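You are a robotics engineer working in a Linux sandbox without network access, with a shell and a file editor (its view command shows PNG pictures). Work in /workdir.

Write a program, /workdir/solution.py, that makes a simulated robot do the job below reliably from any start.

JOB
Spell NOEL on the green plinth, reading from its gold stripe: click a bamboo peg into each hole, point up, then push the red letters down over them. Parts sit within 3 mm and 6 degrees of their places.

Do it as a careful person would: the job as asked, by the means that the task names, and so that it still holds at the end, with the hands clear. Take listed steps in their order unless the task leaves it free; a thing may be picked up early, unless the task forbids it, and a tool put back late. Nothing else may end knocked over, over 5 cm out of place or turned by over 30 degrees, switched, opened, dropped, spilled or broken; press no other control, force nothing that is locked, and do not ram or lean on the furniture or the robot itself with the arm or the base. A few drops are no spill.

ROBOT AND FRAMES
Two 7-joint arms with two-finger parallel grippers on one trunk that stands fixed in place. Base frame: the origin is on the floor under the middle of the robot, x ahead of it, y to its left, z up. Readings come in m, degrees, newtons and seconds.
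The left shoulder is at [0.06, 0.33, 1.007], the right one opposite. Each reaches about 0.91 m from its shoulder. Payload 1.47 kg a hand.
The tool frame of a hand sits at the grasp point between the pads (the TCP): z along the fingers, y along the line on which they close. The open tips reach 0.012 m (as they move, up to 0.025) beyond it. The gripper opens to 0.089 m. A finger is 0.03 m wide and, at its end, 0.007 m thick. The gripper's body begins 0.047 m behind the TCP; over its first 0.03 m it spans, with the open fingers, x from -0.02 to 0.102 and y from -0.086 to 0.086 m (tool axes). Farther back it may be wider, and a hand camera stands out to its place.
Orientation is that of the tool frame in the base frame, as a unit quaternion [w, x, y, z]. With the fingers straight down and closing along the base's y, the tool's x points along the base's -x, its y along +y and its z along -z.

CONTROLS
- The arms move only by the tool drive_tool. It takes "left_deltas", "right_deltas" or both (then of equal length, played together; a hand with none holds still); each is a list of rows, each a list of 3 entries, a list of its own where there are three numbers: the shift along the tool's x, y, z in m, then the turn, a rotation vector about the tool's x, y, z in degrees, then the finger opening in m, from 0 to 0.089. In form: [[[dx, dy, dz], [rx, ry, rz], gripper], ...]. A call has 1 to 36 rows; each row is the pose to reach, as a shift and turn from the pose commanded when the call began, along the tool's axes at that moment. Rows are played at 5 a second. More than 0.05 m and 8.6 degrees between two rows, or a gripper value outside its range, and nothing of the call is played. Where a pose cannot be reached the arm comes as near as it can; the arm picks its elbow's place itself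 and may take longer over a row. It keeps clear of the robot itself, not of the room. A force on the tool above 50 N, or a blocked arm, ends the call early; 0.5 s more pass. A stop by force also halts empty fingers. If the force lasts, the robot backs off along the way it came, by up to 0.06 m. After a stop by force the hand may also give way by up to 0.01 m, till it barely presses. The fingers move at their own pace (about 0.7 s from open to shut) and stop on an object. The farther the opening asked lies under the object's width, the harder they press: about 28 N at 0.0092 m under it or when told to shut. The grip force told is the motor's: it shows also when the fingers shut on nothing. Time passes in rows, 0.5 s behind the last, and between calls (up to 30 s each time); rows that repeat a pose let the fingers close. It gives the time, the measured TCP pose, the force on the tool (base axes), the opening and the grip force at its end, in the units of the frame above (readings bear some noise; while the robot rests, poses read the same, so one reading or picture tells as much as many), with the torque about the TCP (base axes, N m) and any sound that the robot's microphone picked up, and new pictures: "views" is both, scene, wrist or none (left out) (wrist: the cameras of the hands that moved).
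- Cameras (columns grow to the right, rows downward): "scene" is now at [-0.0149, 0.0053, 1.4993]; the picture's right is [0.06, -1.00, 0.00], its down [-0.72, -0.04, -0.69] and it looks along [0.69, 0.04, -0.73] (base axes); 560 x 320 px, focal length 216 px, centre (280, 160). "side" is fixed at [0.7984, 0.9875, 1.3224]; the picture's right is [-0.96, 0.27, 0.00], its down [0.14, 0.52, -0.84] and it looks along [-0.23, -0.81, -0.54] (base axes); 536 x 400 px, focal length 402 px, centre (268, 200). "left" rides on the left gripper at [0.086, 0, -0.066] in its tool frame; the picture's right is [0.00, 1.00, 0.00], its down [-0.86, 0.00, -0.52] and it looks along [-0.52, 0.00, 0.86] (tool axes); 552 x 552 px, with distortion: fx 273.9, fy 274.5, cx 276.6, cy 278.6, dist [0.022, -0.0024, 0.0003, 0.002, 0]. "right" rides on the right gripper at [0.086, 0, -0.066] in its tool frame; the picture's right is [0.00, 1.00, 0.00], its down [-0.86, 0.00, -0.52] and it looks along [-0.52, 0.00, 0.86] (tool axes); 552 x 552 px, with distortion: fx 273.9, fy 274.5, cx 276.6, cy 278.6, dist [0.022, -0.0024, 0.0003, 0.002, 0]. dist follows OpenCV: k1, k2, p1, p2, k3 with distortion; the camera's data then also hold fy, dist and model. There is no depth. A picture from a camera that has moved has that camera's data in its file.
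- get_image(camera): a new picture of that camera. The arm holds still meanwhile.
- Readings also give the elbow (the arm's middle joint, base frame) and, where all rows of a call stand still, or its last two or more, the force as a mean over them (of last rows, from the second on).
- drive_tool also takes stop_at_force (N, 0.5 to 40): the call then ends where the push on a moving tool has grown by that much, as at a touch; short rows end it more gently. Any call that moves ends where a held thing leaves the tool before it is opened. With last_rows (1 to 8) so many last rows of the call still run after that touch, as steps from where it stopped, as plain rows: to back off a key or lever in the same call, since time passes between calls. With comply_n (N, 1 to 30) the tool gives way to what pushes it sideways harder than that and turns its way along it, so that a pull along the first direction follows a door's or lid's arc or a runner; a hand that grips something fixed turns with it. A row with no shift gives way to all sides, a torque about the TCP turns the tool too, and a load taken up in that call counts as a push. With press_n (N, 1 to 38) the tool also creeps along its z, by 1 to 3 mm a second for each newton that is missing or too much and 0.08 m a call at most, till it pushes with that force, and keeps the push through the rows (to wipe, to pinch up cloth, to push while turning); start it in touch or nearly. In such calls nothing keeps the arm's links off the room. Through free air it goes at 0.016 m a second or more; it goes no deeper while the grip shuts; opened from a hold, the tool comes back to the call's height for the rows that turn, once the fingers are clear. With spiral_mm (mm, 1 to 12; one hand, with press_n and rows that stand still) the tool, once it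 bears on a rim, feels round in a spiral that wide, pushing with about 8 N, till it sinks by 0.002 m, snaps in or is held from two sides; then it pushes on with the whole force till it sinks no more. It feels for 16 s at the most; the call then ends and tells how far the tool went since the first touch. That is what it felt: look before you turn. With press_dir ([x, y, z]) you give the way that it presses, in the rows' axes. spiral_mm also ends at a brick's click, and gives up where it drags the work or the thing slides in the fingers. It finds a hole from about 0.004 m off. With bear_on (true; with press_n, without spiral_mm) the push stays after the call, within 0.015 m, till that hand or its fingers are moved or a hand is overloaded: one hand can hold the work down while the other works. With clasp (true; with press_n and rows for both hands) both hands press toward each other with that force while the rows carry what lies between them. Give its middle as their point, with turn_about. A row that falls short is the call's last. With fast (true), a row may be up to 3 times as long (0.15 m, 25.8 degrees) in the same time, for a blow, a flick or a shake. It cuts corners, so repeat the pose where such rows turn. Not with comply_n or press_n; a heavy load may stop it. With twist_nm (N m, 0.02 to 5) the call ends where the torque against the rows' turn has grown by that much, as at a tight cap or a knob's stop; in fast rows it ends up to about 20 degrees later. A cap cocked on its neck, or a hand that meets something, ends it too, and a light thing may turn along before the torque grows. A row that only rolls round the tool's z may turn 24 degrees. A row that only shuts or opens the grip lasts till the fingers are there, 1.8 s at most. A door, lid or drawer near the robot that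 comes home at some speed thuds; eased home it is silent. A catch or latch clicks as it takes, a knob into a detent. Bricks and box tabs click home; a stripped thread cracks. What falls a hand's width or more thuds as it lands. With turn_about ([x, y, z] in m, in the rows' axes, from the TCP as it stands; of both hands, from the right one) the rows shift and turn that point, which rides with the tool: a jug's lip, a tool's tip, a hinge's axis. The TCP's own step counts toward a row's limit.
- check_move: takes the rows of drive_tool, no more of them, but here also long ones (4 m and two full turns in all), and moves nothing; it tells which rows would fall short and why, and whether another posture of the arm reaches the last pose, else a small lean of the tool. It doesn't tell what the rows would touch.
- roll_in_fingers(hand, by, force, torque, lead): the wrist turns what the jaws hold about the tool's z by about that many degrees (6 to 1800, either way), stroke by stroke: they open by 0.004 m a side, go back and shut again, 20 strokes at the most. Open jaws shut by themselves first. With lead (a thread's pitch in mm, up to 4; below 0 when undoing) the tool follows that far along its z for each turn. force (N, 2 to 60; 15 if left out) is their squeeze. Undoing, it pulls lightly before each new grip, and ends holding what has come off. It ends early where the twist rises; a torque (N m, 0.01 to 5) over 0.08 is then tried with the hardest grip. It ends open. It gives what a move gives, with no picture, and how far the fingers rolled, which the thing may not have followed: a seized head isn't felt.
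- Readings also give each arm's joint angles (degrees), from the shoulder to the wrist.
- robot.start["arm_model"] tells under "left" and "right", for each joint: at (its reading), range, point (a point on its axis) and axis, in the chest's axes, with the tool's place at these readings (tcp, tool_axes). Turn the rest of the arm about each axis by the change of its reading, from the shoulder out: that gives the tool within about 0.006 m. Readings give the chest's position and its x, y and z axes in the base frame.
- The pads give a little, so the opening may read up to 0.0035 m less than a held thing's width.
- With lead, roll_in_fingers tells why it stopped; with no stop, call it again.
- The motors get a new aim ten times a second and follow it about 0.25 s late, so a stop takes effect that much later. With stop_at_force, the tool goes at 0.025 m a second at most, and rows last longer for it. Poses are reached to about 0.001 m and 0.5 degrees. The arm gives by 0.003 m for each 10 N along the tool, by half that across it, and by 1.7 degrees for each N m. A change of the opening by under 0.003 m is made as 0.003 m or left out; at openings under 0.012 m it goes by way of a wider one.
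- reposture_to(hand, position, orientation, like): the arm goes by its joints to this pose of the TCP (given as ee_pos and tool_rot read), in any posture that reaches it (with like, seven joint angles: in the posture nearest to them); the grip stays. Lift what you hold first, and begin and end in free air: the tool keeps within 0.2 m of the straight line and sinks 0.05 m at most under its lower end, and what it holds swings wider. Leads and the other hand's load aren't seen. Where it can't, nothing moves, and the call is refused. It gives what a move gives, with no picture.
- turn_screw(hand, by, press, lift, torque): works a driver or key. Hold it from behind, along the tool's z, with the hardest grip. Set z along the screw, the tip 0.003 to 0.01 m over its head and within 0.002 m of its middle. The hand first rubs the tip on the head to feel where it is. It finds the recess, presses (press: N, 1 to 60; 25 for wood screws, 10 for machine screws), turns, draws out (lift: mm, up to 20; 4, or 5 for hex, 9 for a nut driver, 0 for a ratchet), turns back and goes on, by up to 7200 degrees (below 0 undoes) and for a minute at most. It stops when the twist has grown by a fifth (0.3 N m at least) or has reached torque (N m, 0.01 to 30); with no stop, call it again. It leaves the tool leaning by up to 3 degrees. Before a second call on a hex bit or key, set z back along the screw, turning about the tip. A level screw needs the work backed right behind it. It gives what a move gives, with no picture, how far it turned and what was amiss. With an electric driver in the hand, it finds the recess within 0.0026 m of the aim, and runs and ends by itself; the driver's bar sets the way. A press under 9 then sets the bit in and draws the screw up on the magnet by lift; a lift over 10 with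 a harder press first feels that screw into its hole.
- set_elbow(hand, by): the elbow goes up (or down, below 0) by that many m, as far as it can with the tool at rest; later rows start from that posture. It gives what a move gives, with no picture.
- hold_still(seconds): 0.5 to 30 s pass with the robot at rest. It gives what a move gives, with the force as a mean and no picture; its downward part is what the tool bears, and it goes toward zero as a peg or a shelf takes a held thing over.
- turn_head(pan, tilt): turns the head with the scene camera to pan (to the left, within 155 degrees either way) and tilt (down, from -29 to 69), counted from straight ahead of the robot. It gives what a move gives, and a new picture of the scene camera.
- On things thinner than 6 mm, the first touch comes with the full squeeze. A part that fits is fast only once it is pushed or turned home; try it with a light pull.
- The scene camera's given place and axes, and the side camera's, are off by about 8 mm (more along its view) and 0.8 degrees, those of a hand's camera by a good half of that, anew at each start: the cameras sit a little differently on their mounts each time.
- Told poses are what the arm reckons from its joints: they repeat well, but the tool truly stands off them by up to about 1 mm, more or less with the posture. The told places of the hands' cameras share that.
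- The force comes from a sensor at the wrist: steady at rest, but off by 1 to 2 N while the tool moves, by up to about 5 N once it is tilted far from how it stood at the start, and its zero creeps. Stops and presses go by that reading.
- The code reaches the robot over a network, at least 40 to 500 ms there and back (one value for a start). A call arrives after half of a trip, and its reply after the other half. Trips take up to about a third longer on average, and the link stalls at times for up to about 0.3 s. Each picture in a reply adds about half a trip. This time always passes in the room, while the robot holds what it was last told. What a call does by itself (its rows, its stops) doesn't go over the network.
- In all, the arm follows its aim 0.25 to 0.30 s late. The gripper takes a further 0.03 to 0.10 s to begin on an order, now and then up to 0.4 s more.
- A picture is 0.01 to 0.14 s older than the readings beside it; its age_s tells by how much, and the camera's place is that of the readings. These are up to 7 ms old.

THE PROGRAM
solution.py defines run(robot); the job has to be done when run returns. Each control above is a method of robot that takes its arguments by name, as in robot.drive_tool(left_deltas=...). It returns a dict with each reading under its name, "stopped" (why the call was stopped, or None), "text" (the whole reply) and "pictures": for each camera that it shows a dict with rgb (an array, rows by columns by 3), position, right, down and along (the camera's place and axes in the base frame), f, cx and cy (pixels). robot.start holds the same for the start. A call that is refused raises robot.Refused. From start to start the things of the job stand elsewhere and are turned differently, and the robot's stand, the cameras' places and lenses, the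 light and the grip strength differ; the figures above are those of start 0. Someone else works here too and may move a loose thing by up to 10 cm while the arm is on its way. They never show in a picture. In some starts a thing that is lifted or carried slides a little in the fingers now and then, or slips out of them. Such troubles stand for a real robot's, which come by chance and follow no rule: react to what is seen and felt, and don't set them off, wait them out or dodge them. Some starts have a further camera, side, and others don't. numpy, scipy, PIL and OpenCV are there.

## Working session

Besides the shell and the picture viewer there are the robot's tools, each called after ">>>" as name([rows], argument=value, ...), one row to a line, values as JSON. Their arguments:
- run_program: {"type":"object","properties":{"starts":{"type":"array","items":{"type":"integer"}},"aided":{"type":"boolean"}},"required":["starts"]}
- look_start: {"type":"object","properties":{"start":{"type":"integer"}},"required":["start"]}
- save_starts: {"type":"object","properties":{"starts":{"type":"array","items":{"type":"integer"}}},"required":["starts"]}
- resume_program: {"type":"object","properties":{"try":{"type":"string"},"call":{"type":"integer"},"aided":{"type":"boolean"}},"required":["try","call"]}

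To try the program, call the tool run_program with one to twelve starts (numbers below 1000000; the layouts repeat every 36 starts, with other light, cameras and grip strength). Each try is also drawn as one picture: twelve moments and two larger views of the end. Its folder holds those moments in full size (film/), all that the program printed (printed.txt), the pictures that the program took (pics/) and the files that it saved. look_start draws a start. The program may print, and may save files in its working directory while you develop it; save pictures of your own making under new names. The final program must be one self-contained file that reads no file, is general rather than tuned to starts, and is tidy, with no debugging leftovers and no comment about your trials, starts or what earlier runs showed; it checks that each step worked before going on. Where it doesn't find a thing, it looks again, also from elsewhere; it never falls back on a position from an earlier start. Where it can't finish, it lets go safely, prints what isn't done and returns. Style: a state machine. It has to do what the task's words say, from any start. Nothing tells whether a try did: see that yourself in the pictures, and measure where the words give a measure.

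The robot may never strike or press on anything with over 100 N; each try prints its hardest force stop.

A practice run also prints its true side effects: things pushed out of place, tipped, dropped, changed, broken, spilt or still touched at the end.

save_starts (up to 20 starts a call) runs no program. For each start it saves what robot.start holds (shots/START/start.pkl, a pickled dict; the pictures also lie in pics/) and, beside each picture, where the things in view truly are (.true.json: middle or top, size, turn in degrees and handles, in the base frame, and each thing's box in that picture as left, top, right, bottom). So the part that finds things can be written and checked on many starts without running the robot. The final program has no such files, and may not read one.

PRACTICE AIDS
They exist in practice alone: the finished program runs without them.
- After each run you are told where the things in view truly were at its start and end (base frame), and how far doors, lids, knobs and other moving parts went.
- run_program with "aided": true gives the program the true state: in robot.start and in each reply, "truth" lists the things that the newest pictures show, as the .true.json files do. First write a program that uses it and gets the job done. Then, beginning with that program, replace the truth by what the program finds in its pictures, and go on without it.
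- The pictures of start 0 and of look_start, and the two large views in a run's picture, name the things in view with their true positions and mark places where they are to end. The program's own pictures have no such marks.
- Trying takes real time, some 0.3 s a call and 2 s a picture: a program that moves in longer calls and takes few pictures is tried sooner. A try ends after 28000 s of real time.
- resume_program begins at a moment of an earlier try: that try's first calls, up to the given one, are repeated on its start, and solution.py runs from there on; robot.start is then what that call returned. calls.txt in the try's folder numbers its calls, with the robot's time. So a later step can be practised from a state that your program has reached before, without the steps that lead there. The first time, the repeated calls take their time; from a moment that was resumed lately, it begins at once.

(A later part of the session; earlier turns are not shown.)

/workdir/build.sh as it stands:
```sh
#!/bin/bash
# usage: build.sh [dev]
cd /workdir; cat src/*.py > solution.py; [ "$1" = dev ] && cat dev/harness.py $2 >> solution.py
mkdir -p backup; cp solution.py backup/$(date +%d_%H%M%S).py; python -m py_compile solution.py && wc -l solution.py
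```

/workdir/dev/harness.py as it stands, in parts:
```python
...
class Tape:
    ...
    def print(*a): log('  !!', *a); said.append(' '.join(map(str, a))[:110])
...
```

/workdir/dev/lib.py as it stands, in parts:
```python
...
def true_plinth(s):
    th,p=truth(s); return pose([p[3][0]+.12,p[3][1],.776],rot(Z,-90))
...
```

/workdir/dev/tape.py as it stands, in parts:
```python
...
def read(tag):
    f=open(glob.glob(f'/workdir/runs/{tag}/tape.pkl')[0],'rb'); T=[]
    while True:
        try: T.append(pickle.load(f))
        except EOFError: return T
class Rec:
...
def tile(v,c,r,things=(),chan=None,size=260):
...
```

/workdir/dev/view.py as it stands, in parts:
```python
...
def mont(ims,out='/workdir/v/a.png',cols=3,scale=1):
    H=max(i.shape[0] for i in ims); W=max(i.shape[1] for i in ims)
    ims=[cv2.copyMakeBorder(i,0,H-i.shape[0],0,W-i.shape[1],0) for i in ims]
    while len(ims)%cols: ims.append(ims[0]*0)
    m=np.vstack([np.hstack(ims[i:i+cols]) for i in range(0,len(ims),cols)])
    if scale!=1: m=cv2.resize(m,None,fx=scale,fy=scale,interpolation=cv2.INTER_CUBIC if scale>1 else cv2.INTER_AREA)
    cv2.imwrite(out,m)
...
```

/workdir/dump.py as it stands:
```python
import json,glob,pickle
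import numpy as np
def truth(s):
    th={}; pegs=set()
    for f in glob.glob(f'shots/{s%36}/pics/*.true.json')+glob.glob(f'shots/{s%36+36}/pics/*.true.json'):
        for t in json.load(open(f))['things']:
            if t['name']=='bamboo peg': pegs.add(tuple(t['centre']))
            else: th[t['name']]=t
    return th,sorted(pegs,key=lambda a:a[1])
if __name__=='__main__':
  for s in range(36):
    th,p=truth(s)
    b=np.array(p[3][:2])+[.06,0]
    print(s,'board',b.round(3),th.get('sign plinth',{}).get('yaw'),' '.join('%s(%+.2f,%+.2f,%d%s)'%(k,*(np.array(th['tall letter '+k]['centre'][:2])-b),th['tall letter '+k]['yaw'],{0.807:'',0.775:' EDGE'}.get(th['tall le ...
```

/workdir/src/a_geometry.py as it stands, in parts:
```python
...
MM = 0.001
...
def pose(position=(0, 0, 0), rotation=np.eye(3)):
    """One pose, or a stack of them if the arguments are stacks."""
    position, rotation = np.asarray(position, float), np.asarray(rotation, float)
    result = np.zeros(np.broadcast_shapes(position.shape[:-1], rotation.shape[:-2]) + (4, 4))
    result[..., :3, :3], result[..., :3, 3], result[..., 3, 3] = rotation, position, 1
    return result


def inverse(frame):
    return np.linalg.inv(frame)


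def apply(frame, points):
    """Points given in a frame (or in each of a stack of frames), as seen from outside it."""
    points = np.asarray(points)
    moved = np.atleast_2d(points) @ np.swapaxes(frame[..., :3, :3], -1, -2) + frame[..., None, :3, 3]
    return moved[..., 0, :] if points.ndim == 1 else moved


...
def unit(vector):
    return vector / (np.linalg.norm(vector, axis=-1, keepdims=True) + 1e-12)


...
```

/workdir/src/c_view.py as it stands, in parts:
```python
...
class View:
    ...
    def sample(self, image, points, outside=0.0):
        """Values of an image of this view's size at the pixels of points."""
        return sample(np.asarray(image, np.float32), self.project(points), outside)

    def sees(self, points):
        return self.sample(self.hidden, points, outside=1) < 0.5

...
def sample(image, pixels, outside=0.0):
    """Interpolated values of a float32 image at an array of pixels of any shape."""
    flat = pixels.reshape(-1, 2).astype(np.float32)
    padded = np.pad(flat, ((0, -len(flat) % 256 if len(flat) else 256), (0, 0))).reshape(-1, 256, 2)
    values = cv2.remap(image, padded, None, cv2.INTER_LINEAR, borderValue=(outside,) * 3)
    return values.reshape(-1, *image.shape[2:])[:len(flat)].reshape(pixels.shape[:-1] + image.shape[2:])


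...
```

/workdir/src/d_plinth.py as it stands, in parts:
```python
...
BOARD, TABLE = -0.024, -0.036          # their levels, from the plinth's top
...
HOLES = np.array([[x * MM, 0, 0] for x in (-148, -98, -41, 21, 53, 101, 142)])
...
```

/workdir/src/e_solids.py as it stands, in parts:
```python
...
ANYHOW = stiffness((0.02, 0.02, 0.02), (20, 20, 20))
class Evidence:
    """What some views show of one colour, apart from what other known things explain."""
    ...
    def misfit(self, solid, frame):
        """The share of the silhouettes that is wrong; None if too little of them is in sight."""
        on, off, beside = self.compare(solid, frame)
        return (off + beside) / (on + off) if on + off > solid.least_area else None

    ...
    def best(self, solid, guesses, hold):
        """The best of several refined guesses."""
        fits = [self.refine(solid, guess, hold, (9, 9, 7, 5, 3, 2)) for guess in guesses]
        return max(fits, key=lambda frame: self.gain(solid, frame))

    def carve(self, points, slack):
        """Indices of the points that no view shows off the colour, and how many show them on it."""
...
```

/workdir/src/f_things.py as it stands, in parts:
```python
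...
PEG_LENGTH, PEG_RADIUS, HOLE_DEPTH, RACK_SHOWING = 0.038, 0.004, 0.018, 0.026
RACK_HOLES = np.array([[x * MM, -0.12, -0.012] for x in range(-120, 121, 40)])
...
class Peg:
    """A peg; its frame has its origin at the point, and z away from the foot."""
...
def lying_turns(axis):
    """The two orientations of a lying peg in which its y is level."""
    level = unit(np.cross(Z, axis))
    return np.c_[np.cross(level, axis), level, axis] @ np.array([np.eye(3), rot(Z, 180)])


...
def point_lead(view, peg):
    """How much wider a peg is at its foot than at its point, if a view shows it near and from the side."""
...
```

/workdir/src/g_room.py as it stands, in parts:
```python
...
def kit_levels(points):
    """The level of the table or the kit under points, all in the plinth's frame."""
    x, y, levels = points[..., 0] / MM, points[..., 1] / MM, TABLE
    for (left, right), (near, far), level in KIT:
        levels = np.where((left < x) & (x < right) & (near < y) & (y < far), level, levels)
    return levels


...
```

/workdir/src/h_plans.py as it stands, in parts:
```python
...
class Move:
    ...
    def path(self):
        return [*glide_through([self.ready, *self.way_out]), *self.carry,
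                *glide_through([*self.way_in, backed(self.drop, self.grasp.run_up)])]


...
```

```bash
cd /workdir && grep -n '!!' runs/019_start2/log.txt | cut -c1-150; grep -n -B12 -A45 'out of reach' runs/019_start2/log.txt | sed -E 's/\s+/ /g' | cut -c1-190 | head -90
```

```text
216:  !! The peg does not go into its hole.
380:  !! The peg does not go into its hole.
568:  !! CARRY: the left hand did not get there (out of reach)
571:  !! The O has moved by 4 mm in the fingers.
582:  !! The O is not where it was.
645:  !! The O cannot be found.
658:  !! The L has moved by 2 mm in the fingers.
663:  !! The L has moved by 2 mm in the fingers.
703:  !! Not done: no peg is clicked into hole 3; no peg is clicked into hole 7; the N is not on its pegs; the O is not on its pegs; the E is not on i
556-1010s [562] SET_DOWN
557- off [-0.5, 0.4, -0.3] [0.0, 0.5, 0.6] w 17.5
558-1013s [563] LET_GO
559- measure E misfit 0.0 err [-0.9, 0.7, 0.3] yaw -149/-150.0 tilt 0/0
560- after [193.0, 9.4, -24.1] err [-0.9, 0.7, 0.3] yaw -149/-150.0 tilt 0/0 False
561-1016s [567] CHOOSE
562- MOVE O left 0/79 > 0/107 from [-345.6, -33.7, 31.1] to [-235.0, -125.0, 31.0] lean 0 rows 6
563-1016s [567] APPROACH
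564- measure O misfit 0.0 err [0.9, 0.0, 0.5] yaw 79/79.0 tilt 0/0
565-1031s [575] GRIP
566- w 17.5
567-1038s [578] CARRY
568: !! CARRY: the left hand did not get there (out of reach)
569-1043s [582] RECOVER
570- slip foot [0.0, 4.3, 1.0] angle 6.2 fit err [0.4, 1.2, -1.5] yaw 90/90.0 tilt 6/7 nominal err [0.4, 2.8, -2.2] yaw 90/90.0 tilt 1/7
571- !! The O has moved by 4 mm in the fingers.
572- MOVE O left 1/107 > 6/104 from [-232.5, -127.2, 50.2] to [-235.0, -125.0, 31.0] lean 0 rows 1
573-1047s [586] CARRY
574-1048s [587] CHECK_GRIP
575- slip foot [-0.0, 1.8, 1.6] angle 2.6 fit err [-0.8, 0.5, -0.5] yaw 90/90.0 tilt 3/1 nominal err [-0.8, 1.2, -2.1] yaw 90/90.0 tilt 0/1
576-1048s [589] SET_DOWN
577- [590] drive_tool {'stopped': 'row 7 (left hand): the force on the tool changed by as much as was asked; the c'}
578- off [-0.6, -0.3, 5.2] [0.7, -0.8, 0.3] w 17.5
579-1050s [590] LET_GO
580- [592] drive_tool {'heard': 'thud'}
581- measure O misfit 1.0 err [194.6, 101.6, 789.4] yaw 90/179.0 tilt 0/90
582- !! The O is not where it was.
583-1054s [594] CHOOSE
584-1054s [594] FIND_LETTERS
585- E [234.0, 9.4, 30.9] err [-0.9, 0.7, 0.3] yaw -149/-150.0 tilt 0/0
586- L [-263.1, -43.0, 31.3] err [-0.4, -0.2, 0.6] yaw 174/174.0 tilt 0/0
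587- N [327.4, -107.4, 31.2] err [-0.6, -1.7, 0.6] yaw 131/132.0 tilt 0/0
588-1071s [605] CHOOSE
589-1071s [605] FIND_LETTERS
590- E [234.0, 9.4, 30.9] err [-0.9, 0.7, 0.3] yaw -149/-150.0 tilt 0/0
591- L [-263.1, -43.0, 31.3] err [-0.4, -0.2, 0.6] yaw 174/174.0 tilt 0/0
592- N [327.4, -107.4, 31.2] err [-0.6, -1.7, 0.6] yaw 131/132.0 tilt 0/0
593-1093s [615] CHOOSE
594-1093s [615] FIND_LETTERS
595- E [234.0, 9.4, 30.9] err [-0.9, 0.7, 0.3] yaw -149/-150.0 tilt 0/0
596- L [-263.1, -43.0, 31.3] err [-0.4, -0.2, 0.6] yaw 174/174.0 tilt 0/0
597- N [327.4, -107.4, 31.2] err [-0.6, -1.7, 0.6] yaw 131/132.0 tilt 0/0
598-1107s [623] CHOOSE
599-1107s [623] FIND_LETTERS
600- E [234.0, 9.4, 30.9] err [-0.9, 0.7, 0.3] yaw -149/-150.0 tilt 0/0
601- L [-263.1, -43.0, 31.3] err [-0.4, -0.2, 0.6] yaw 174/174.0 tilt 0/0
602- N [327.4, -107.4, 31.2] err [-0.6, -1.7, 0.6] yaw 131/132.0 tilt 0/0
603-1129s [635] CHOOSE
604-1129s [635] FIND_LETTERS
605- E [234.0, 9.4, 30.9] err [-0.9, 0.7, 0.3] yaw -149/-150.0 tilt 0/0
606- L [-263.1, -43.0, 31.3] err [-0.4, -0.2, 0.6] yaw 174/174.0 tilt 0/0
607- N [327.4, -107.4, 31.2] err [-0.6, -1.7, 0.6] yaw 131/132.0 tilt 0/0
608-1153s [646] CHOOSE
609-1153s [646] FIND_LETTERS
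610- E [234.0, 9.4, 30.9] err [-0.9, 0.7, 0.3] yaw -149/-150.0 tilt 0/0
611- L [-263.1, -43.0, 31.3] err [-0.4, -0.2, 0.6] yaw 174/174.0 tilt 0/0
612- N [327.4, -107.4, 31.2] err [-0.6, -1.7, 0.6] yaw 131/132.0 tilt 0/0
613-1176s [658] CHOOSE
```

```bash
cd /workdir && sed -n '216,250p;380,420p' runs/019_start2/log.txt | grep -v -E '\] (CHOOSE|APPROACH|LET_GO|CARRY|CHECK_GRIP)$' | sed -E 's/\s+/ /g' | cut -c1-190; grep -n -E 'MOVE|loose' runs/019_start2/log.txt | sed -E 's/\s+/ /g' | cut -c1-150; python - <<'E'
import sys; sys.path.insert(0,'/workdir/dev')
from tape import *
T=read('019_start2'); P=true_plinth(2)
for n in (592,593,594,585,586,570,560):
    r=T[n][2]
    if isinstance(r,dict) and r.get('truth'):
        print(n,[( (apply(inverse(P),t['centre'])*1e3).round().tolist(),t['tilt']) for t in r['truth'] if t['name']=='bamboo peg'])
E
```

```text
 !! The peg does not go into its hole.
 off [-0.3, 0.2, 30.0] [-0.5, 0.1, -0.2] w 8.2
208s [150] PUT_AWAY
 [152] drive_tool {'stopped': 'row 6 (left hand): the force on the tool changed by as much as was asked; the c'}
216s [154] FIND_PEGS
233s [164] FIND_PEGS
259s [176] FIND_PEGS
 cpu 3.5
285s [188] FIND_PEGS
 cpu 3.4
317s [200] FIND_PEGS
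341s [210] FIND_PEGS
 cpu 3.2
372s [222] FIND_PEGS
 cpu 3.5
389s [230] FIND_PEGS
409s [240] FIND_PEGS
430s [250] FIND_PEGS
 loose [-322.1, -123.3, -27.8] heading -83 err [0.2, -0.0, -3.4] tilt 179/0
 MOVE peg left 15/-60 > 15/-66 from [0.0, -120.0, 14.0] to [21.0, 0.0, 20.0] lean 0 rows 4
 measure peg misfit 0.084 err [-0.3, 0.6, 0.4] tilt 0/0
443s [255] GRIP
 w 8.2
 !! The peg does not go into its hole.
 off [0.3, 0.5, 29.9] [0.2, -0.5, -0.8] w 8.2
520s [322] PUT_AWAY
 [325] drive_tool {'stopped': 'row 6 (left hand): the force on the tool changed by as much as was asked; the c'}
528s [327] FIND_PEGS
 loose [-322.1, -123.3, -27.8] heading -83 err [0.2, -0.0, -3.4] tilt 179/0
551s [338] FIND_PEGS
 loose [-322.1, -123.3, -27.8] heading -83 err [0.2, -0.0, -3.4] tilt 179/0
570s [348] FIND_PEGS
 loose [-322.1, -123.3, -27.8] heading -83 err [0.2, -0.0, -3.4] tilt 179/0
594s [358] FIND_PEGS
 cpu 5.0
 loose [-322.1, -123.3, -27.8] heading -83 err [0.2, -0.0, -3.4] tilt 179/0
622s [367] FIND_PEGS
 loose [-322.1, -123.3, -27.8] heading -83 err [0.2, -0.0, -3.4] tilt 179/0
648s [377] FIND_PEGS
 loose [-322.1, -123.3, -27.8] heading -83 err [0.2, -0.0, -3.4] tilt 179/0
677s [389] FIND_PEGS
 loose [-322.1, -123.3, -27.8] heading -83 err [0.2, -0.0, -3.4] tilt 179/0
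700s [399] FIND_PEGS
 loose [-322.1, -123.3, -27.8] heading -83 err [0.2, -0.0, -3.4] tilt 179/0
728s [411] FIND_PEGS
 cpu 4.0
 loose [-322.1, -123.3, -27.8] heading -83 err [0.2, -0.0, -3.4] tilt 179/0
751s [421] FIND_PEGS
 cpu 4.4
 loose [-322.1, -123.3, -27.8] heading -83 err [0.2, -0.0, -3.4] tilt 179/0
775s [431] FIND_PEGS
 cpu 3.5
 loose [-322.1, -123.3, -27.8] heading -83 err [0.2, -0.0, -3.4] tilt 179/0
12: MOVE peg left 15/97 > 15/90 from [-120.0, -120.0, 14.0] to [-148.0, 0.0, 20.0] lean 0 rows 7
37: MOVE peg left 15/90 > 15/90 from [-148.0, 0.0, 33.9] to [-148.0, 0.0, 20.0] lean 0 rows 1
47: MOVE peg left 15/101 > 15/94 from [-80.0, -120.0, 14.0] to [-98.0, 0.0, 20.0] lean 0 rows 4
72: MOVE peg left 15/95 > 15/95 from [-98.0, 0.0, 33.6] to [-98.0, 0.0, 20.0] lean 0 rows 1
82: MOVE peg left 15/105 > 15/99 from [-40.0, -120.0, 14.0] to [-41.0, 0.0, 20.0] lean 0 rows 4
244: loose [-322.1, -123.3, -27.8] heading -83 err [0.2, -0.0, -3.4] tilt 179/0
246: MOVE peg left 15/-60 > 15/-66 from [0.0, -120.0, 14.0] to [21.0, 0.0, 20.0] lean 0 rows 4
386: loose [-322.1, -123.3, -27.8] heading -83 err [0.2, -0.0, -3.4] tilt 179/0
389: loose [-322.1, -123.3, -27.8] heading -83 err [0.2, -0.0, -3.4] tilt 179/0
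392: loose [-322.1, -123.3, -27.8] heading -83 err [0.2, -0.0, -3.4] tilt 179/0
396: loose [-322.1, -123.3, -27.8] heading -83 err [0.2, -0.0, -3.4] tilt 179/0
399: loose [-322.1, -123.3, -27.8] heading -83 err [0.2, -0.0, -3.4] tilt 179/0
402: loose [-322.1, -123.3, -27.8] heading -83 err [0.2, -0.0, -3.4] tilt 179/0
405: loose [-322.1, -123.3, -27.8] heading -83 err [0.2, -0.0, -3.4] tilt 179/0
408: loose [-322.1, -123.3, -27.8] heading -83 err [0.2, -0.0, -3.4] tilt 179/0
412: loose [-322.1, -123.3, -27.8] heading -83 err [0.2, -0.0, -3.4] tilt 179/0
416: loose [-322.1, -123.3, -27.8] heading -83 err [0.2, -0.0, -3.4] tilt 179/0
420: loose [-322.1, -123.3, -27.8] heading -83 err [0.2, -0.0, -3.4] tilt 179/0
423: loose [-322.1, -123.3, -27.8] heading -83 err [0.2, -0.0, -3.4] tilt 179/0
426: loose [-322.1, -123.3, -27.8] heading -83 err [0.2, -0.0, -3.4] tilt 179/0
428: MOVE peg right 15/81 > 15/86 from [40.0, -120.0, 14.0] to [21.0, 0.0, 20.0] lean 0 rows 4
445: MOVE peg right 15/87 > 15/86 from [21.0, 0.0, 33.7] to [21.0, 0.0, 20.0] lean 0 rows 1
455: MOVE peg right 15/84 > 15/89 from [80.0, -120.0, 14.0] to [53.0, 0.0, 20.0] lean 0 rows 4
472: MOVE peg right 15/89 > 15/89 from [53.0, 0.0, 32.7] to [53.0, 0.0, 20.0] lean 0 rows 1
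482: MOVE peg right 15/89 > 15/89 from [53.0, 0.0, 24.0] to [53.0, 0.0, 20.0] lean 0 rows 1
492: MOVE peg right 15/88 > 15/93 from [120.0, -120.0, 14.0] to [101.0, 0.0, 20.0] lean 0 rows 4
509: MOVE peg right 15/93 > 15/93 from [101.0, 0.0, 32.9] to [101.0, 0.0, 20.0] lean 0 rows 1
519: MOVE E right 0/32 > 0/21 from [229.6, 30.2, 30.8] to [235.0, 10.0, 31.0] lean 0 rows 2
534: MOVE E right 0/23 > 0/21 from [240.6, 12.5, 31.0] to [235.0, 10.0, 31.0] lean 0 rows 1
548: MOVE E right 0/22 > 0/21 from [241.0, 13.1, 30.9] to [235.0, 10.0, 31.0] lean 0 rows 1
562: MOVE O left 0/79 > 0/107 from [-345.6, -33.7, 31.1] to [-235.0, -125.0, 31.0] lean 0 rows 6
572: MOVE O left 1/107 > 6/104 from [-232.5, -127.2, 50.2] to [-235.0, -125.0, 31.0] lean 0 rows 1
650: MOVE L left W 0/-86 > 0/-82 from [-263.1, -43.0, 31.3] to [-280.0, -35.0, 31.0] lean 0 rows 1
659: MOVE L left W 0/-82 > 6/-85 from [-274.5, -35.0, 53.3] to [-280.0, -35.0, 31.0] lean 0 rows 1
664: MOVE L left W 6/-85 > 2/-81 from [-288.0, -35.0, 56.7] to [-280.0, -35.0, 31.0] lean 0 rows 2
674: MOVE L left W 0/-81 > 0/-82 from [-280.6, -34.2, 30.8] to [-280.0, -35.0, 31.0] lean 0 rows 1
688: MOVE L left W 0/-81 > 0/-82 from [-281.5, -34.7, 30.9] to [-280.0, -35.0, 31.0] lean 0 rows 1
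592 [([-149.0, 0.0, 0.0], 0), ([-99.0, -1.0, 0.0], 0), ([-324.0, -124.0, -5.0], 0), ([-261.0, -136.0, -20.0], 90), ([20.0, -1.0, 0.0], 0), ([51.0, -1.0, 0.0], 0), ([100.0, -1.0, 0.0], 0)]
593 [([-149.0, 0.0, 0.0], 0), ([-99.0, -1.0, 0.0], 0), ([-324.0, -124.0, -5.0], 0), ([-261.0, -136.0, -20.0], 90), ([20.0, -1.0, 0.0], 0), ([51.0, -1.0, 0.0], 0), ([100.0, -1.0, 0.0], 0)]
594 [([-149.0, 0.0, 0.0], 0), ([-99.0, -1.0, 0.0], 0), ([-324.0, -124.0, -5.0], 0), ([-261.0, -136.0, -20.0], 90), ([20.0, -1.0, 0.0], 0), ([51.0, -1.0, 0.0], 0), ([100.0, -1.0, 0.0], 0)]
585 [([-149.0, 0.0, 0.0], 0), ([-99.0, -1.0, 0.0], 0), ([-324.0, -124.0, -5.0], 0), ([-252.0, -121.0, -20.0], 90), ([20.0, -1.0, 0.0], 0), ([51.0, -1.0, 0.0], 0), ([100.0, -1.0, 0.0], 0)]
586 [([-149.0, 0.0, 0.0], 0), ([-99.0, -1.0, 0.0], 0), ([-324.0, -124.0, -5.0], 0), ([-252.0, -121.0, -20.0], 90), ([20.0, -1.0, 0.0], 0), ([51.0, -1.0, 0.0], 0), ([100.0, -1.0, 0.0], 0)]
570 [([-150.0, 0.0, 0.0], 0), ([-100.0, -1.0, 0.0], 0), ([-324.0, -124.0, -5.0], 0), ([-240.0, -126.0, -5.0], 0), ([19.0, -1.0, 0.0], 0), ([51.0, -1.0, 0.0], 0), ([99.0, -1.0, 0.0], 0)]
560 [([-150.0, 0.0, 0.0], 0), ([-100.0, -1.0, 0.0], 0), ([-324.0, -124.0, -5.0], 0), ([-240.0, -126.0, -5.0], 0), ([19.0, -1.0, 0.0], 0), ([51.0, -1.0, 0.0], 0), ([99.0, -1.0, 0.0], 0)]
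```

```bash
cd /workdir && cat dev/lib.py && cat > dev/t30.py <<'E'
from tape import *
R=Rec('019_start2',260); P=R.P
ns=[n for n in R.V if n>150]; print(ns)
tiles=[]
for n in ns[:18]:
    v=R.V[n]; c=apply(P,[-.324,-.124,-.005])
    tiles.append(tile(v,c,.05,size=200)); tiles.append(tile(v,c,.05,chan='bamboo',size=200))
mont(tiles,6)
E
./build.sh >/dev/null; python dev/t30.py
```

```text
import glob,sys,os,pickle,time
sys.path.insert(0,'/workdir'); sys.path.insert(0,'/workdir/dev')
for _f in sorted(glob.glob('/workdir/src/*.py')): exec(compile(open(_f).read(),_f,'exec'))
from view import mont
os.chdir('/workdir')
from dump import truth
def start(s): return pickle.load(open(f'/workdir/shots/{s}/start.pkl','rb'))
def true_plinth(s):
    th,p=truth(s); return pose([p[3][0]+.12,p[3][1],.776],rot(Z,-90))
def load(tag):
    d=pickle.load(open(glob.glob(f'runs/{tag}*/shots.pkl')[0],'rb')); V=[]
    arms=None
    for s in d['shots']:
        if arms is None:
            rd=dict(s['rd']); arms={h:Arm(None,rd,h) for h in('left','right')}
            for h in arms: arms[h].mount_error=d['mounts'][h]
        rd.update(s['rd']); v=View(s['pic'],list(arms.values()),arms.get(s['cam'])); v.tag=s['tag']; V.append(v)
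    return d,V
SETS=['012_start0']+['013_start%d'%s for s in(46,49,57,58,61,68)]
def crop(v,c,r=.08,size=220,gamma=.7):
    p=v.project(np.array(c)); k=size/2/(r*v.scale_at(np.array(c)))
    M=np.array([[k,0,size/2-k*p[0]],[0,k,size/2-k*p[1]]])
    im=cv2.warpAffine(v.rgb,M,(size,size),flags=cv2.INTER_CUBIC); return (255*(im.clip(0,255)/255)**gamma)[:,:,::-1].astype(np.uint8).copy(),M
[157, 159, 164, 168, 172, 176, 180, 184, 188, 192, 196, 200, 204, 206, 210, 214, 218, 222, 226, 228, 230, 232, 236, 240, 244, 246, 250, 254, 259]Traceback (most recent call last):
  File "/workdir/dev/t30.py", line 8, in <module>
    mont(tiles,6)
    ~~~~^^^^^^^^^
  File "/workdir/dev/view.py", line 8, in mont
    cv2.imwrite(out,m)
    ~~~~~~~~~~~^^^^^^^
cv2.error: OpenCV(4.12.0) :-1: error: (-5:Bad argument) in function 'imwrite'
> Overload resolution failed:
>  - Expected 'filename' to be a str or path-like object
>  - Expected 'filename' to be a str or path-like object
```

```bash
cd /workdir && cat dev/view.py | head -12; sed -i 's/mont(tiles,6)/mont(tiles,"v\/a.png",6)/' dev/t30.py && python dev/t30.py
```

```text
import sys,pickle,cv2,numpy as np
def mont(ims,out='/workdir/v/a.png',cols=3,scale=1):
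    H=max(i.shape[0] for i in ims); W=max(i.shape[1] for i in ims)
    ims=[cv2.copyMakeBorder(i,0,H-i.shape[0],0,W-i.shape[1],0) for i in ims]
    while len(ims)%cols: ims.append(ims[0]*0)
    m=np.vstack([np.hstack(ims[i:i+cols]) for i in range(0,len(ims),cols)])
    if scale!=1: m=cv2.resize(m,None,fx=scale,fy=scale,interpolation=cv2.INTER_CUBIC if scale>1 else cv2.INTER_AREA)
    cv2.imwrite(out,m)
if __name__=='__main__':
    s=pickle.load(open(sys.argv[1],'rb')); idx=eval(sys.argv[2]) if len(sys.argv)>2 else range(len(s))
    mont([s[i]['rgb'][:,:,::-1] for i in idx],cols=int(sys.argv[3]) if len(sys.argv)>3 else 3,scale=float(sys.argv[4]) if len(sys.argv)>4 else 1)
[157, 159, 164, 168, 172, 176, 180, 184, 188, 192, 196, 200, 204, 206, 210, 214, 218, 222, 226, 228, 230, 232, 236, 240, 244, 246, 250, 254, 259]
```

View /workdir/v/a.png

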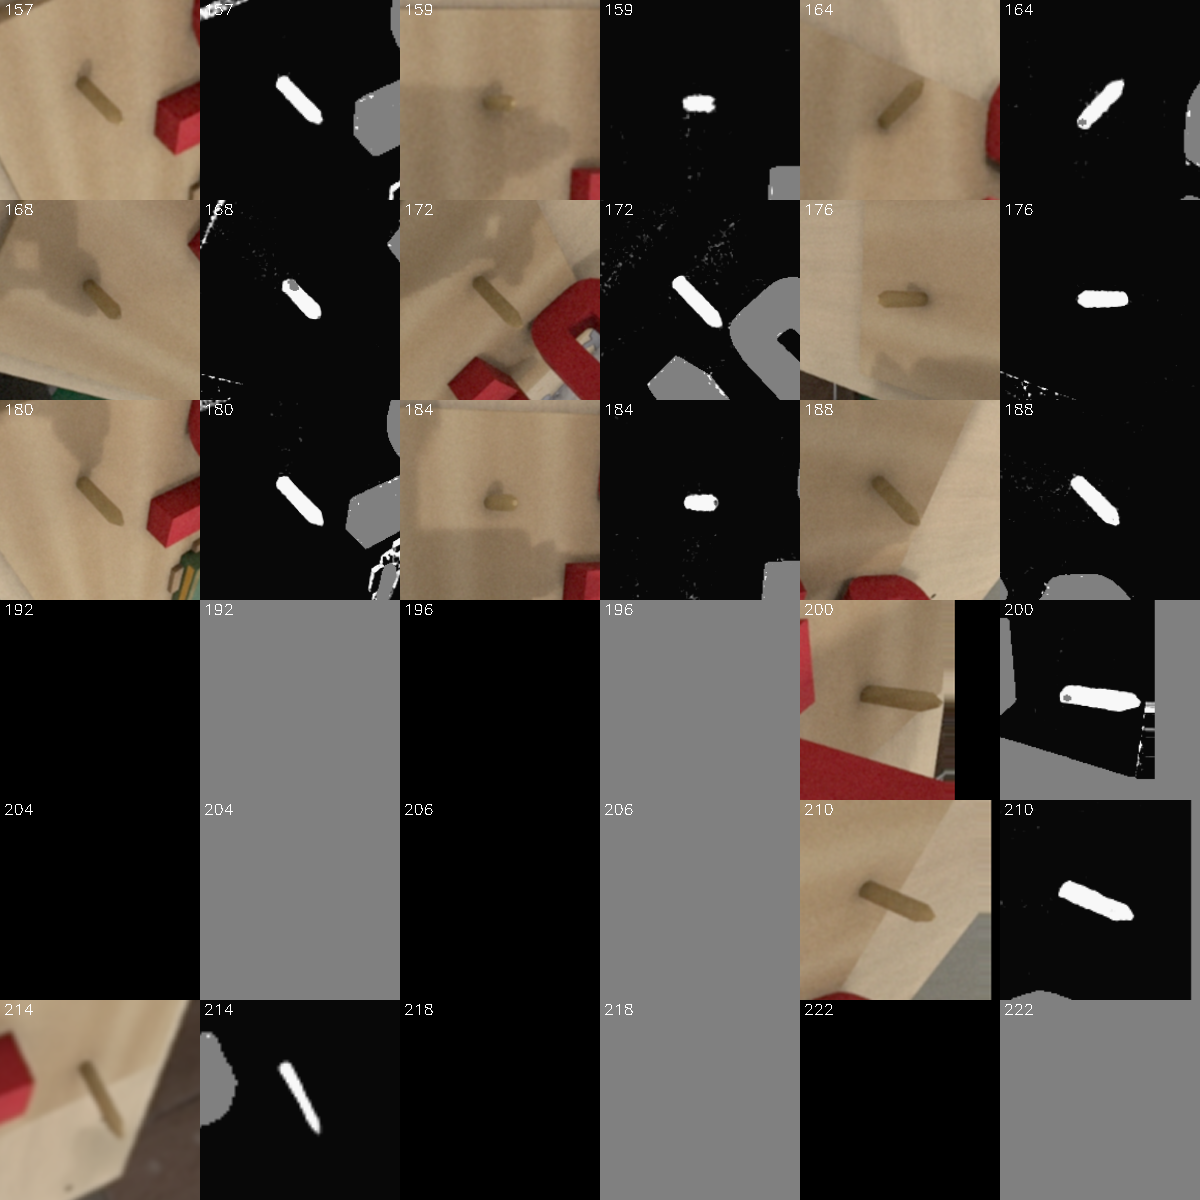

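```bash
cd /workdir && cat > dev/t31.py <<'E'
from tape import *
R=Rec('019_start2',260); plinth=R.P
for ns in ([157,159,164],[157,159,164,168,172,176],[168,172,176,180,184,188]):
    views=[R.V[n] for n in ns]
    evidence = Evidence(views, 'bamboo', [])
    grid = np.moveaxis(np.mgrid[-0.65:0.65:0.003, -0.25:0.3:0.003, TABLE + 0.003:0.04:0.003], 0, 3).astype(np.float32)
    free = np.flatnonzero(grid[..., 2] > kit_levels(grid[:, :, :1]) + 2 * MM)
    kept, votes = evidence.carve(apply(plinth, grid.reshape(-1, 3)[free]), 1)
    solid = np.zeros(grid.shape[:3], bool)
    solid.ravel()[free[kept[votes >= 2]]] = True
    labels, cnt = ndimage.label(solid); print(ns,cnt)
    for label, window in enumerate(ndimage.find_objects(labels), 1):
        points = apply(plinth, grid[window][labels[window] == label])
        if len(points)<=15: continue
        middle = points.mean(0)
        axis = np.linalg.svd(points - middle, full_matrices=False)[2][0]
        turns = [np.eye(3), *(lying_turns(sign * way)[0] for way in (axis, unit(axis * [1, 1, 0])) for sign in (1, -1))]
        peg = Peg(None)
        peg.frame = evidence.best(peg, [pose(middle + turn[:, 2] * PEG_LENGTH / 2, turn) for turn in turns], ANYHOW)
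        print(len(points),(apply(inverse(plinth),middle)*1e3).round(),axis.round(2),evidence.misfit(peg,peg.frame),(apply(inverse(plinth),peg.frame[:3,3])*1e3).round(),peg.frame[:3,2].round(2),[round(point_lead(v,peg)*1e3,1) for v in views])
E
python dev/t31.py
```

```text
[157, 159, 164] 264
93 [-323. -124.   -6.] [ 0.01 -0.02  1.  ] 0.004500955334162311 [-322. -123.  -29.] [ 0.01 -0.   -1.  ] [0.0, 0.0, 0.0]
138 [-195.  -45.   16.] [ 0.51 -0.72 -0.47] 0.41563472320890527 [-212.  -62.   27.] [-0.61  0.62  0.49] [0.0, 0.0, 0.0]
17 [-211.  -71.   37.] [ 0.79  0.47 -0.4 ] 0.4222960317874905 [-202.  -78.   41.] [-0.75 -0.2   0.63] [0.0, 0.0, 0.0]
38 [-201.  -32.   27.] [ 0.43 -0.69 -0.58] 0.2758416131554099 [-208.  -37.   34.] [-0.5   0.76  0.41] [0.0, 0.0, np.float32(0.4)]
216 [-189.  -13.   -4.] [ 0.99 -0.13 -0.04] 0.5700747440315024 [-201.   -5.    4.] [0.16 0.53 0.83] [0.0, 0.0, 0.0]
75 [-171.  -70.   21.] [ 0.24 -0.92 -0.32] 0.7101657052360706 [-189.  -75.   28.] [-0.19  0.95  0.24] [0.0, 0.0, np.float32(-2.7)]
21 [-191.   -6.  -17.] [ 1.   -0.01  0.  ] 0.300690084702034 [-184.   22.  -23.] [ 1.    0.01 -0.04] [0.0, 0.0, 0.0]
16 [-165.  -34.    7.] [ 0.56 -0.73 -0.38] 0.38413009749523985 [-148.  -21.   -1.] [ 0.24 -0.95  0.17] [0.0, 0.0, 0.0]
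52 [-143.  -47.  -15.] [ 0.02 -1.   -0.02] 0.36720440551172173 [-160.  -38.  -23.] [ 0.07  1.   -0.04] [0.0, 0.0, 0.0]
131 [-139. -126.  -15.] [ 0.96  0.26 -0.12] 0.16293798728884262 [-137. -144.  -20.] [-1.   -0.07 -0.04] [0.0, 0.0, np.float32(0.0)]
46 [-126.  -71.   34.] [ 0.23 -0.93 -0.3 ] 0.41925477144342893 [-86. -68.  31.] [-0.13 -0.99  0.08] [0.0, 0.0, np.float32(0.0)]
28 [-132.  -18.   17.] [ 0.39 -0.68 -0.62] 0.13099568304780213 [-143.  -24.   19.] [-0.47  0.88  0.09] [0.0, 0.0, 0.0]
1360 [ -8. -54.  12.] [ 0.12 -0.98 -0.16] 0.3541822240999546 [ -6. -74.  37.] [-0.51 -0.05  0.86] [0.0, 0.0, 0.0]
800 [ -11. -125.   11.] [ 0.17 -0.9  -0.41] 0.092208673137663 [ -16. -137.   37.] [-0.37 -0.06  0.93] [0.0, 0.0, np.float32(0.0)]
[157, 159, 164, 168, 172, 176] 159
91 [-323. -124.   -7.] [-0.    0.01 -1.  ] 0.004339764796104529 [-323. -123.  -29.] [ 0.  0. -1.] [0.0, 0.0, 0.0, 0.0, 0.0, 0.0]
21 [-260.  -51.   31.] [ 0.11 -0.75 -0.65] 0.8168463550514558 [-283.  -55.   53.] [-0.14  0.75  0.65] [0.0, 0.0, np.float32(0.0), 0.0, np.float32(0.0), np.float32(0.0)]
24 [-255.  -41.   33.] [ 0.54 -0.7  -0.48] 0.5827837313959643 [-247.  -34.   32.] [ 0.61 -0.73 -0.31] [0.0, 0.0, 0.0, 0.0, 0.0, np.float32(0.0)]
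302 [-188.  -20.   -2.] [ 0.95 -0.27 -0.16] 0.49638332406492625 [-179.  -35.   -8.] [-0.93  0.28  0.23] [0.0, 0.0, 0.0, 0.0, 0.0, 0.0]
38 [-192.   -8.  -16.] [ 1.   -0.03 -0.05] 0.22355589647290938 [-184.   22.  -23.] [ 1.   -0.   -0.03] [0.0, 0.0, 0.0, 0.0, 0.0, 0.0]
32 [-184.  -47.   19.] [ 0.65 -0.58 -0.49] 0.5286472710691246 [-189.  -53.   28.] [-0.52  0.42  0.74] [0.0, 0.0, 0.0, 0.0, 0.0, 0.0]
123 [-132.  -36.    4.] [-0.01  1.    0.02] 0.33271320218300926 [-110.  -44.   14.] [-0.24 -0.9   0.37] [0.0, 0.0, 0.0, 0.0, 0.0, np.float32(0.0)]
47 [-147.    0.    6.] [ 0.6  -0.78 -0.19] 0.3039393764396584 [-152.   -3.    4.] [-0.49  0.86  0.12] [0.0, 0.0, 0.0, 0.0, 0.0, 0.0]
44 [-143.  -48.   19.] [ 0.57 -0.68 -0.45] 0.3575146665947036 [-148.  -52.   28.] [-0.46  0.45  0.77] [0.0, 0.0, 0.0, 0.0, 0.0, 0.0]
99 [-141. -121.  -17.] [0.99 0.1  0.04] 0.12231204495454269 [-135. -103.  -22.] [ 0.96 -0.24 -0.17] [0.0, 0.0, 0.0, 0.0, 0.0, np.float32(0.0)]
183 [-104.  283.   36.] [ 0.86 -0.48 -0.14] 0.8959694742358811 [-123.  271.   40.] [-0.87  0.48  0.13] [0.0, 0.0, 0.0, 0.0, 0.0, 0.0]
90 [-96.   1.   8.] [ 0.55 -0.82 -0.17] 0.17409473892963806 [-72.  24.   8.] [ 0.68 -0.72  0.11] [0.0, 0.0, 0.0, 0.0, 0.0, 0.0]
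1504 [ 18. -39.   4.] [ 0.05 -0.99 -0.1 ] 0.716679146202824 [-14. -31.  -5.] [ 0.19  0.95 -0.24] [0.0, 0.0, 0.0, 0.0, 0.0, 0.0]
72 [-28. 287.  37.] [ 0.84 -0.54 -0.05] 0.3687650686445161 [-16. 310.  37.] [ 0.83 -0.56 -0.02] [0.0, 0.0, 0.0, 0.0, 0.0, 0.0]
1261 [  56. -119.   -0.] [-0.01  1.    0.05] 0.14945642034290732 [  11. -118.  -16.] [ 0.02  0.81 -0.58] [0.0, 0.0, 0.0, 0.0, 0.0, 0.0]
108 [  0. 281.  37.] [ 0.7  -0.72 -0.04] 0.558677513347459 [-13. 261.  42.] [-0.77  0.63 -0.04] [0.0, 0.0, 0.0, 0.0, 0.0, 0.0]
35 [ 39. 291.  34.] [ 0.64 -0.75 -0.15] 0.40086067960819266 [ 26. 275.  45.] [-0.72  0.63  0.29] [0.0, 0.0, 0.0, 0.0, 0.0, 0.0]
26 [201. -22. -19.] [ 0.22 -0.96 -0.17] 0.42174390041624266 [183. -27.  -7.] [-0.39 -0.06  0.92] [0.0, 0.0, 0.0, 0.0, 0.0, 0.0]
62 [ 282. -114.  -18.] [ 0.12 -0.98 -0.17] None [ 262. -117.  -14.] [-0.17  0.97  0.18] [0.0, 0.0, 0.0, 0.0, 0.0, 0.0]
[168, 172, 176, 180, 184, 188] 216
86 [-323. -124.   -6.] [-0.  0.  1.] 0.0025381029561986576 [-323. -123.  -29.] [ 0.01  0.   -1.  ] [0.0, 0.0, 0.0, 0.0, 0.0, 0.0]
26 [-267.   12.  -15.] [ 0.78 -0.23 -0.58] 0.07573831789471079 [-259.   31.  -11.] [ 0.96 -0.27  0.06] [0.0, 0.0, 0.0, 0.0, 0.0, 0.0]
345 [-188.  -23.   -4.] [ 0.95 -0.29 -0.1 ] 0.4097636898121628 [-174.    2.   -5.] [ 0.91 -0.31  0.26] [0.0, 0.0, np.float32(0.0), 0.0, 0.0, 0.0]
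65 [-194.   -9.  -17.] [ 0.98 -0.17 -0.12] 0.1039753399528486 [-184.   23.  -22.] [ 1.   -0.   -0.01] [0.0, 0.0, 0.0, 0.0, 0.0, 0.0]
106 [-142.  -37.    4.] [ 0.04  1.   -0.  ] 0.24494606991968507 [-124.  -38.    4.] [-0.11 -0.99  0.11] [0.0, 0.0, np.float32(0.0), 0.0, 0.0, np.float32(0.0)]
183 [-146. -121.  -14.] [0.93 0.34 0.17] 0.08885155026790013 [-131. -134.  -24.] [-0.75 -0.56 -0.35] [0.0, 0.0, 0.0, 0.0, 0.0, np.float32(0.0)]
50 [-148.    0.    7.] [ 0.61 -0.77 -0.21] 0.23116029730278043 [-153.   -3.    4.] [-0.5   0.86  0.01] [0.0, 0.0, 0.0, 0.0, 0.0, 0.0]
78 [-96.   1.   7.] [ 0.51 -0.84 -0.17] 0.18945719635204686 [-67.  16.   6.] [ 0.45 -0.89  0.06] [0.0, 0.0, 0.0, 0.0, 0.0, 0.0]
876 [ 36. -38.  -0.] [ 0.05 -1.   -0.07] 0.48644666582858825 [ 57. -38.   3.] [-0.24 -0.92  0.31] [0.0, 0.0, 0.0, 0.0, 0.0, 0.0]
1679 [  88. -119.   -1.] [ 0.01 -1.   -0.07] 0.27299224845139675 [  52. -120.  -15.] [-0.04  0.83 -0.55] [0.0, 0.0, 0.0, 0.0, 0.0, 0.0]
80 [-19.  81. -24.] [ 0.56 -0.79 -0.25] 0.31474142261599763 [  4. 103. -15.] [ 0.68 -0.71  0.21] [0.0, 0.0, 0.0, 0.0, 0.0, 0.0]
22 [-12. 285.  39.] [ 0.75 -0.66 -0.03] 0.29070714746485093 [ -4. 299.  37.] [ 0.88 -0.42  0.23] [0.0, 0.0, 0.0, 0.0, 0.0, 0.0]
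84 [126. 253.  36.] [ 0.64 -0.77  0.01] 0.350599587240921 [139. 265.  39.] [ 0.65 -0.75  0.06] [0.0, 0.0, 0.0, 0.0, 0.0, 0.0]
24 [177. 290.  27.] [ 0.68 -0.72 -0.14] None [191. 303.  24.] [ 0.68 -0.72 -0.14] [0.0, 0.0, 0.0, 0.0, 0.0, 0.0]
31 [202. -22. -19.] [ 0.19 -0.97 -0.14] 0.4415770248170664 [185. -26.  -7.] [-0.39 -0.01  0.92] [0.0, 0.0, 0.0, 0.0, 0.0, 0.0]
36 [ 292. -136.  -18.] [-0.02 -0.98 -0.17] None [ 312. -137.  -20.] [-0.07 -0.98 -0.17] [0.0, 0.0, 0.0, 0.0, 0.0, 0.0]
```

```bash
cd /workdir && cat > dev/t30.py <<'E'
from tape import *
tiles=[]
for tag,lo,hi in (('019_start1',274,282),('019_start3',181,192),('019_start21',423,431)):
    R=Rec(tag,hi); P=R.P
    for n in [n for n in R.V if n>lo]:
        v=R.V[n]; c=apply(P,[0,0,0]); pegs=[(Peg(P@pose(h+Z*.02),P[2,3]),P@pose(h+Z*.02),(255,0,0)) for h in HOLES]
        tiles.append(tile(v,c,.2,size=400)); tiles.append(tile(v,c,.2,pegs,chan='bamboo',size=400))
mont(tiles,'v/a.png',4)
E
python dev/t30.py
```

```text
(no output)
```

View /workdir/v/a.png

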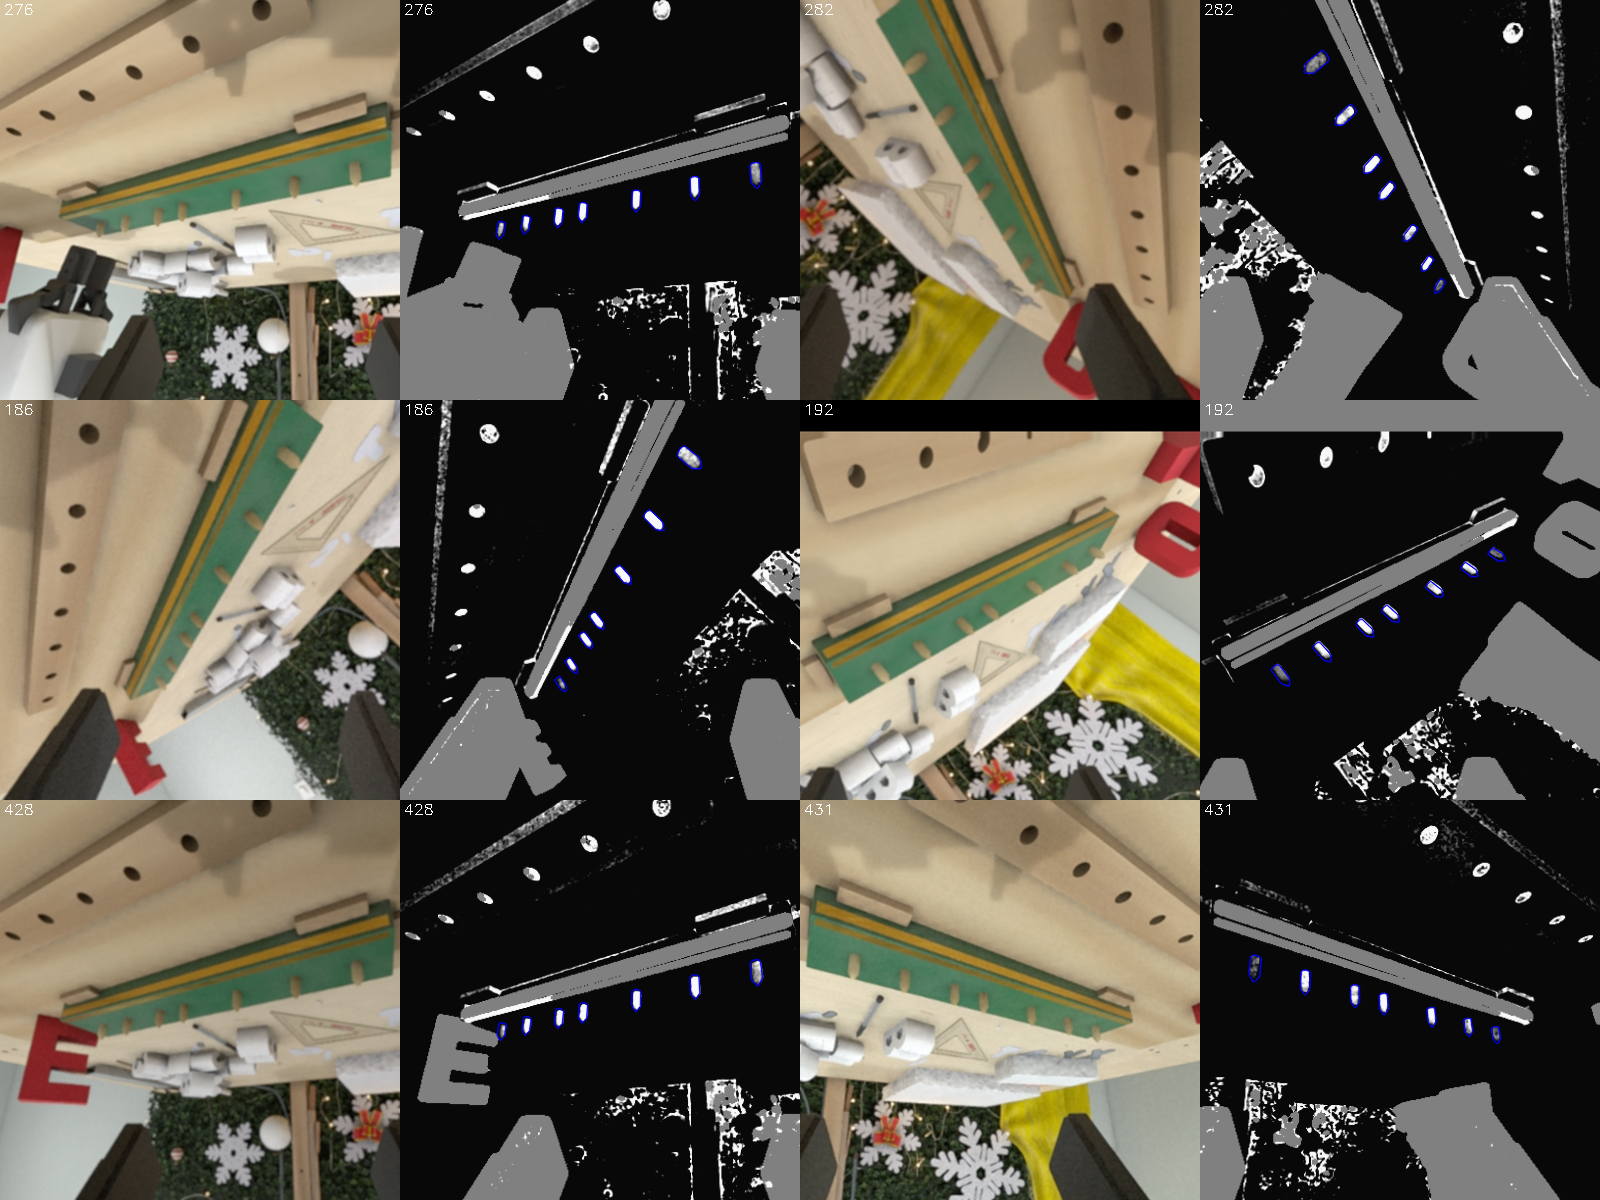

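```bash
cd /workdir && cat > dev/t32.py <<'E'
from tape import *
np.set_printoptions(linewidth=200,suppress=True,precision=2)
for tag,lo,hi in (('019_start1',274,282),('019_start3',181,192),('019_start21',423,431)):
    R=Rec(tag,hi); P=R.P; ns=list(R.V)
    for n in ns[:12:2]+[n for n in R.V if n>lo]:
        v=R.V[n]; pts=apply(P,(HOLES+Z*.009) if n>lo else RACK_HOLES+Z*.013)
        print(tag,n,'H' if n>lo else 'R',round(v.carrier.board_yellow,2),np.where(v.sees(pts),v.sample(cv2.blur(v.yellow,(3,3)),pts)-v.carrier.board_yellow,np.nan), v.sample(v.rgb,pts)[[0,3]].round().tolist())
E
python dev/t32.py
```

```text
019_start1 2 R 0.29 [0.18 0.31 0.3  0.3  0.3  0.26 0.15] [[120.0, 99.0, 61.0], [104.0, 80.0, 43.0]]
019_start1 6 R 0.29 [0.15 0.19 0.11 0.11 0.21 0.23 0.16] [[133.0, 112.0, 71.0], [137.0, 115.0, 77.0]]
019_start1 11 R 0.29 [nan nan nan nan nan nan nan] [[0.0, 0.0, 0.0], [0.0, 0.0, 0.0]]
019_start1 17 R 0.36 [0.17 0.24 0.22 0.27 0.29 0.18 0.17] [[97.0, 73.0, 42.0], [86.0, 62.0, 32.0]]
019_start1 21 R 0.36 [0.14 0.19 0.2  0.12 0.15 0.19 0.13] [[118.0, 92.0, 55.0], [101.0, 78.0, 47.0]]
019_start1 28 R 0.36 [ nan  nan  nan  nan  nan  nan 0.16] [[0.0, 0.0, 0.0], [0.0, 0.0, 0.0]]
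019_start1 276 H 0.29 [0.13 0.23 0.22 0.24 0.22 0.17 0.14] [[127.0, 110.0, 71.0], [110.0, 91.0, 52.0]]
019_start1 282 H 0.36 [0.1  0.2  0.14 0.19 0.24 0.15 0.12] [[98.0, 81.0, 50.0], [87.0, 69.0, 38.0]]
019_start3 2 R 0.28 [0.23 0.31 0.37 0.32 0.3  0.29 0.17] [[106.0, 81.0, 47.0], [89.0, 65.0, 34.0]]
019_start3 7 R 0.28 [0.14 0.19 0.18 0.15 0.19 0.2  0.15] [[131.0, 108.0, 70.0], [132.0, 105.0, 67.0]]
019_start3 12 R 0.28 [nan nan nan nan nan nan nan] [[0.0, 0.0, 0.0], [0.0, 0.0, 0.0]]
019_start3 18 R 0.3 [0.16 0.21 0.22 0.23 0.24 0.18 0.16] [[127.0, 104.0, 64.0], [118.0, 94.0, 54.0]]
019_start3 22 R 0.3 [0.14 0.2  0.2  0.15 0.12 0.15 0.16] [[134.0, 112.0, 70.0], [127.0, 104.0, 65.0]]
019_start3 27 R 0.3 [nan nan nan nan nan nan nan] [[0.0, 0.0, 0.0], [0.0, 0.0, 0.0]]
019_start3 186 H 0.28 [0.15 0.26 0.22 0.23 0.24 0.18 0.13] [[123.0, 103.0, 65.0], [98.0, 80.0, 47.0]]
019_start3 192 H 0.3 [0.1  0.15 0.17 0.17 0.18 0.16 0.11] [[132.0, 117.0, 76.0], [120.0, 103.0, 63.0]]
019_start21 2 R 0.3 [0.2  0.32 0.31 0.26 0.26 0.25 0.13] [[98.0, 77.0, 45.0], [99.0, 76.0, 42.0]]
019_start21 7 R 0.3 [0.13 0.18 0.14 0.11 0.23 0.22 0.15] [[117.0, 97.0, 61.0], [137.0, 114.0, 75.0]]
019_start21 14 R 0.3 [0.17  nan  nan  nan  nan  nan  nan] [[102.0, 83.0, 50.0], [0.0, 0.0, 0.0]]
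019_start21 20 R 0.3 [0.15 0.21 0.22 0.2  0.26 0.17 0.13] [[127.0, 107.0, 66.0], [116.0, 93.0, 56.0]]
019_start21 24 R 0.3 [0.14 0.2  0.16 0.11 0.16 0.23 0.16] [[126.0, 107.0, 67.0], [154.0, 130.0, 88.0]]
019_start21 31 R 0.3 [ nan  nan  nan  nan  nan  nan 0.12] [[0.0, 0.0, 0.0], [0.0, 0.0, 0.0]]
019_start21 428 H 0.3 [0.13 0.25 0.22 0.23 0.23 0.21 0.11] [[91.0, 77.0, 48.0], [84.0, 68.0, 38.0]]
019_start21 431 H 0.3 [0.09 0.14 0.18 0.19 0.16 0.17 0.11] [[135.0, 120.0, 81.0], [116.0, 99.0, 59.0]]
```

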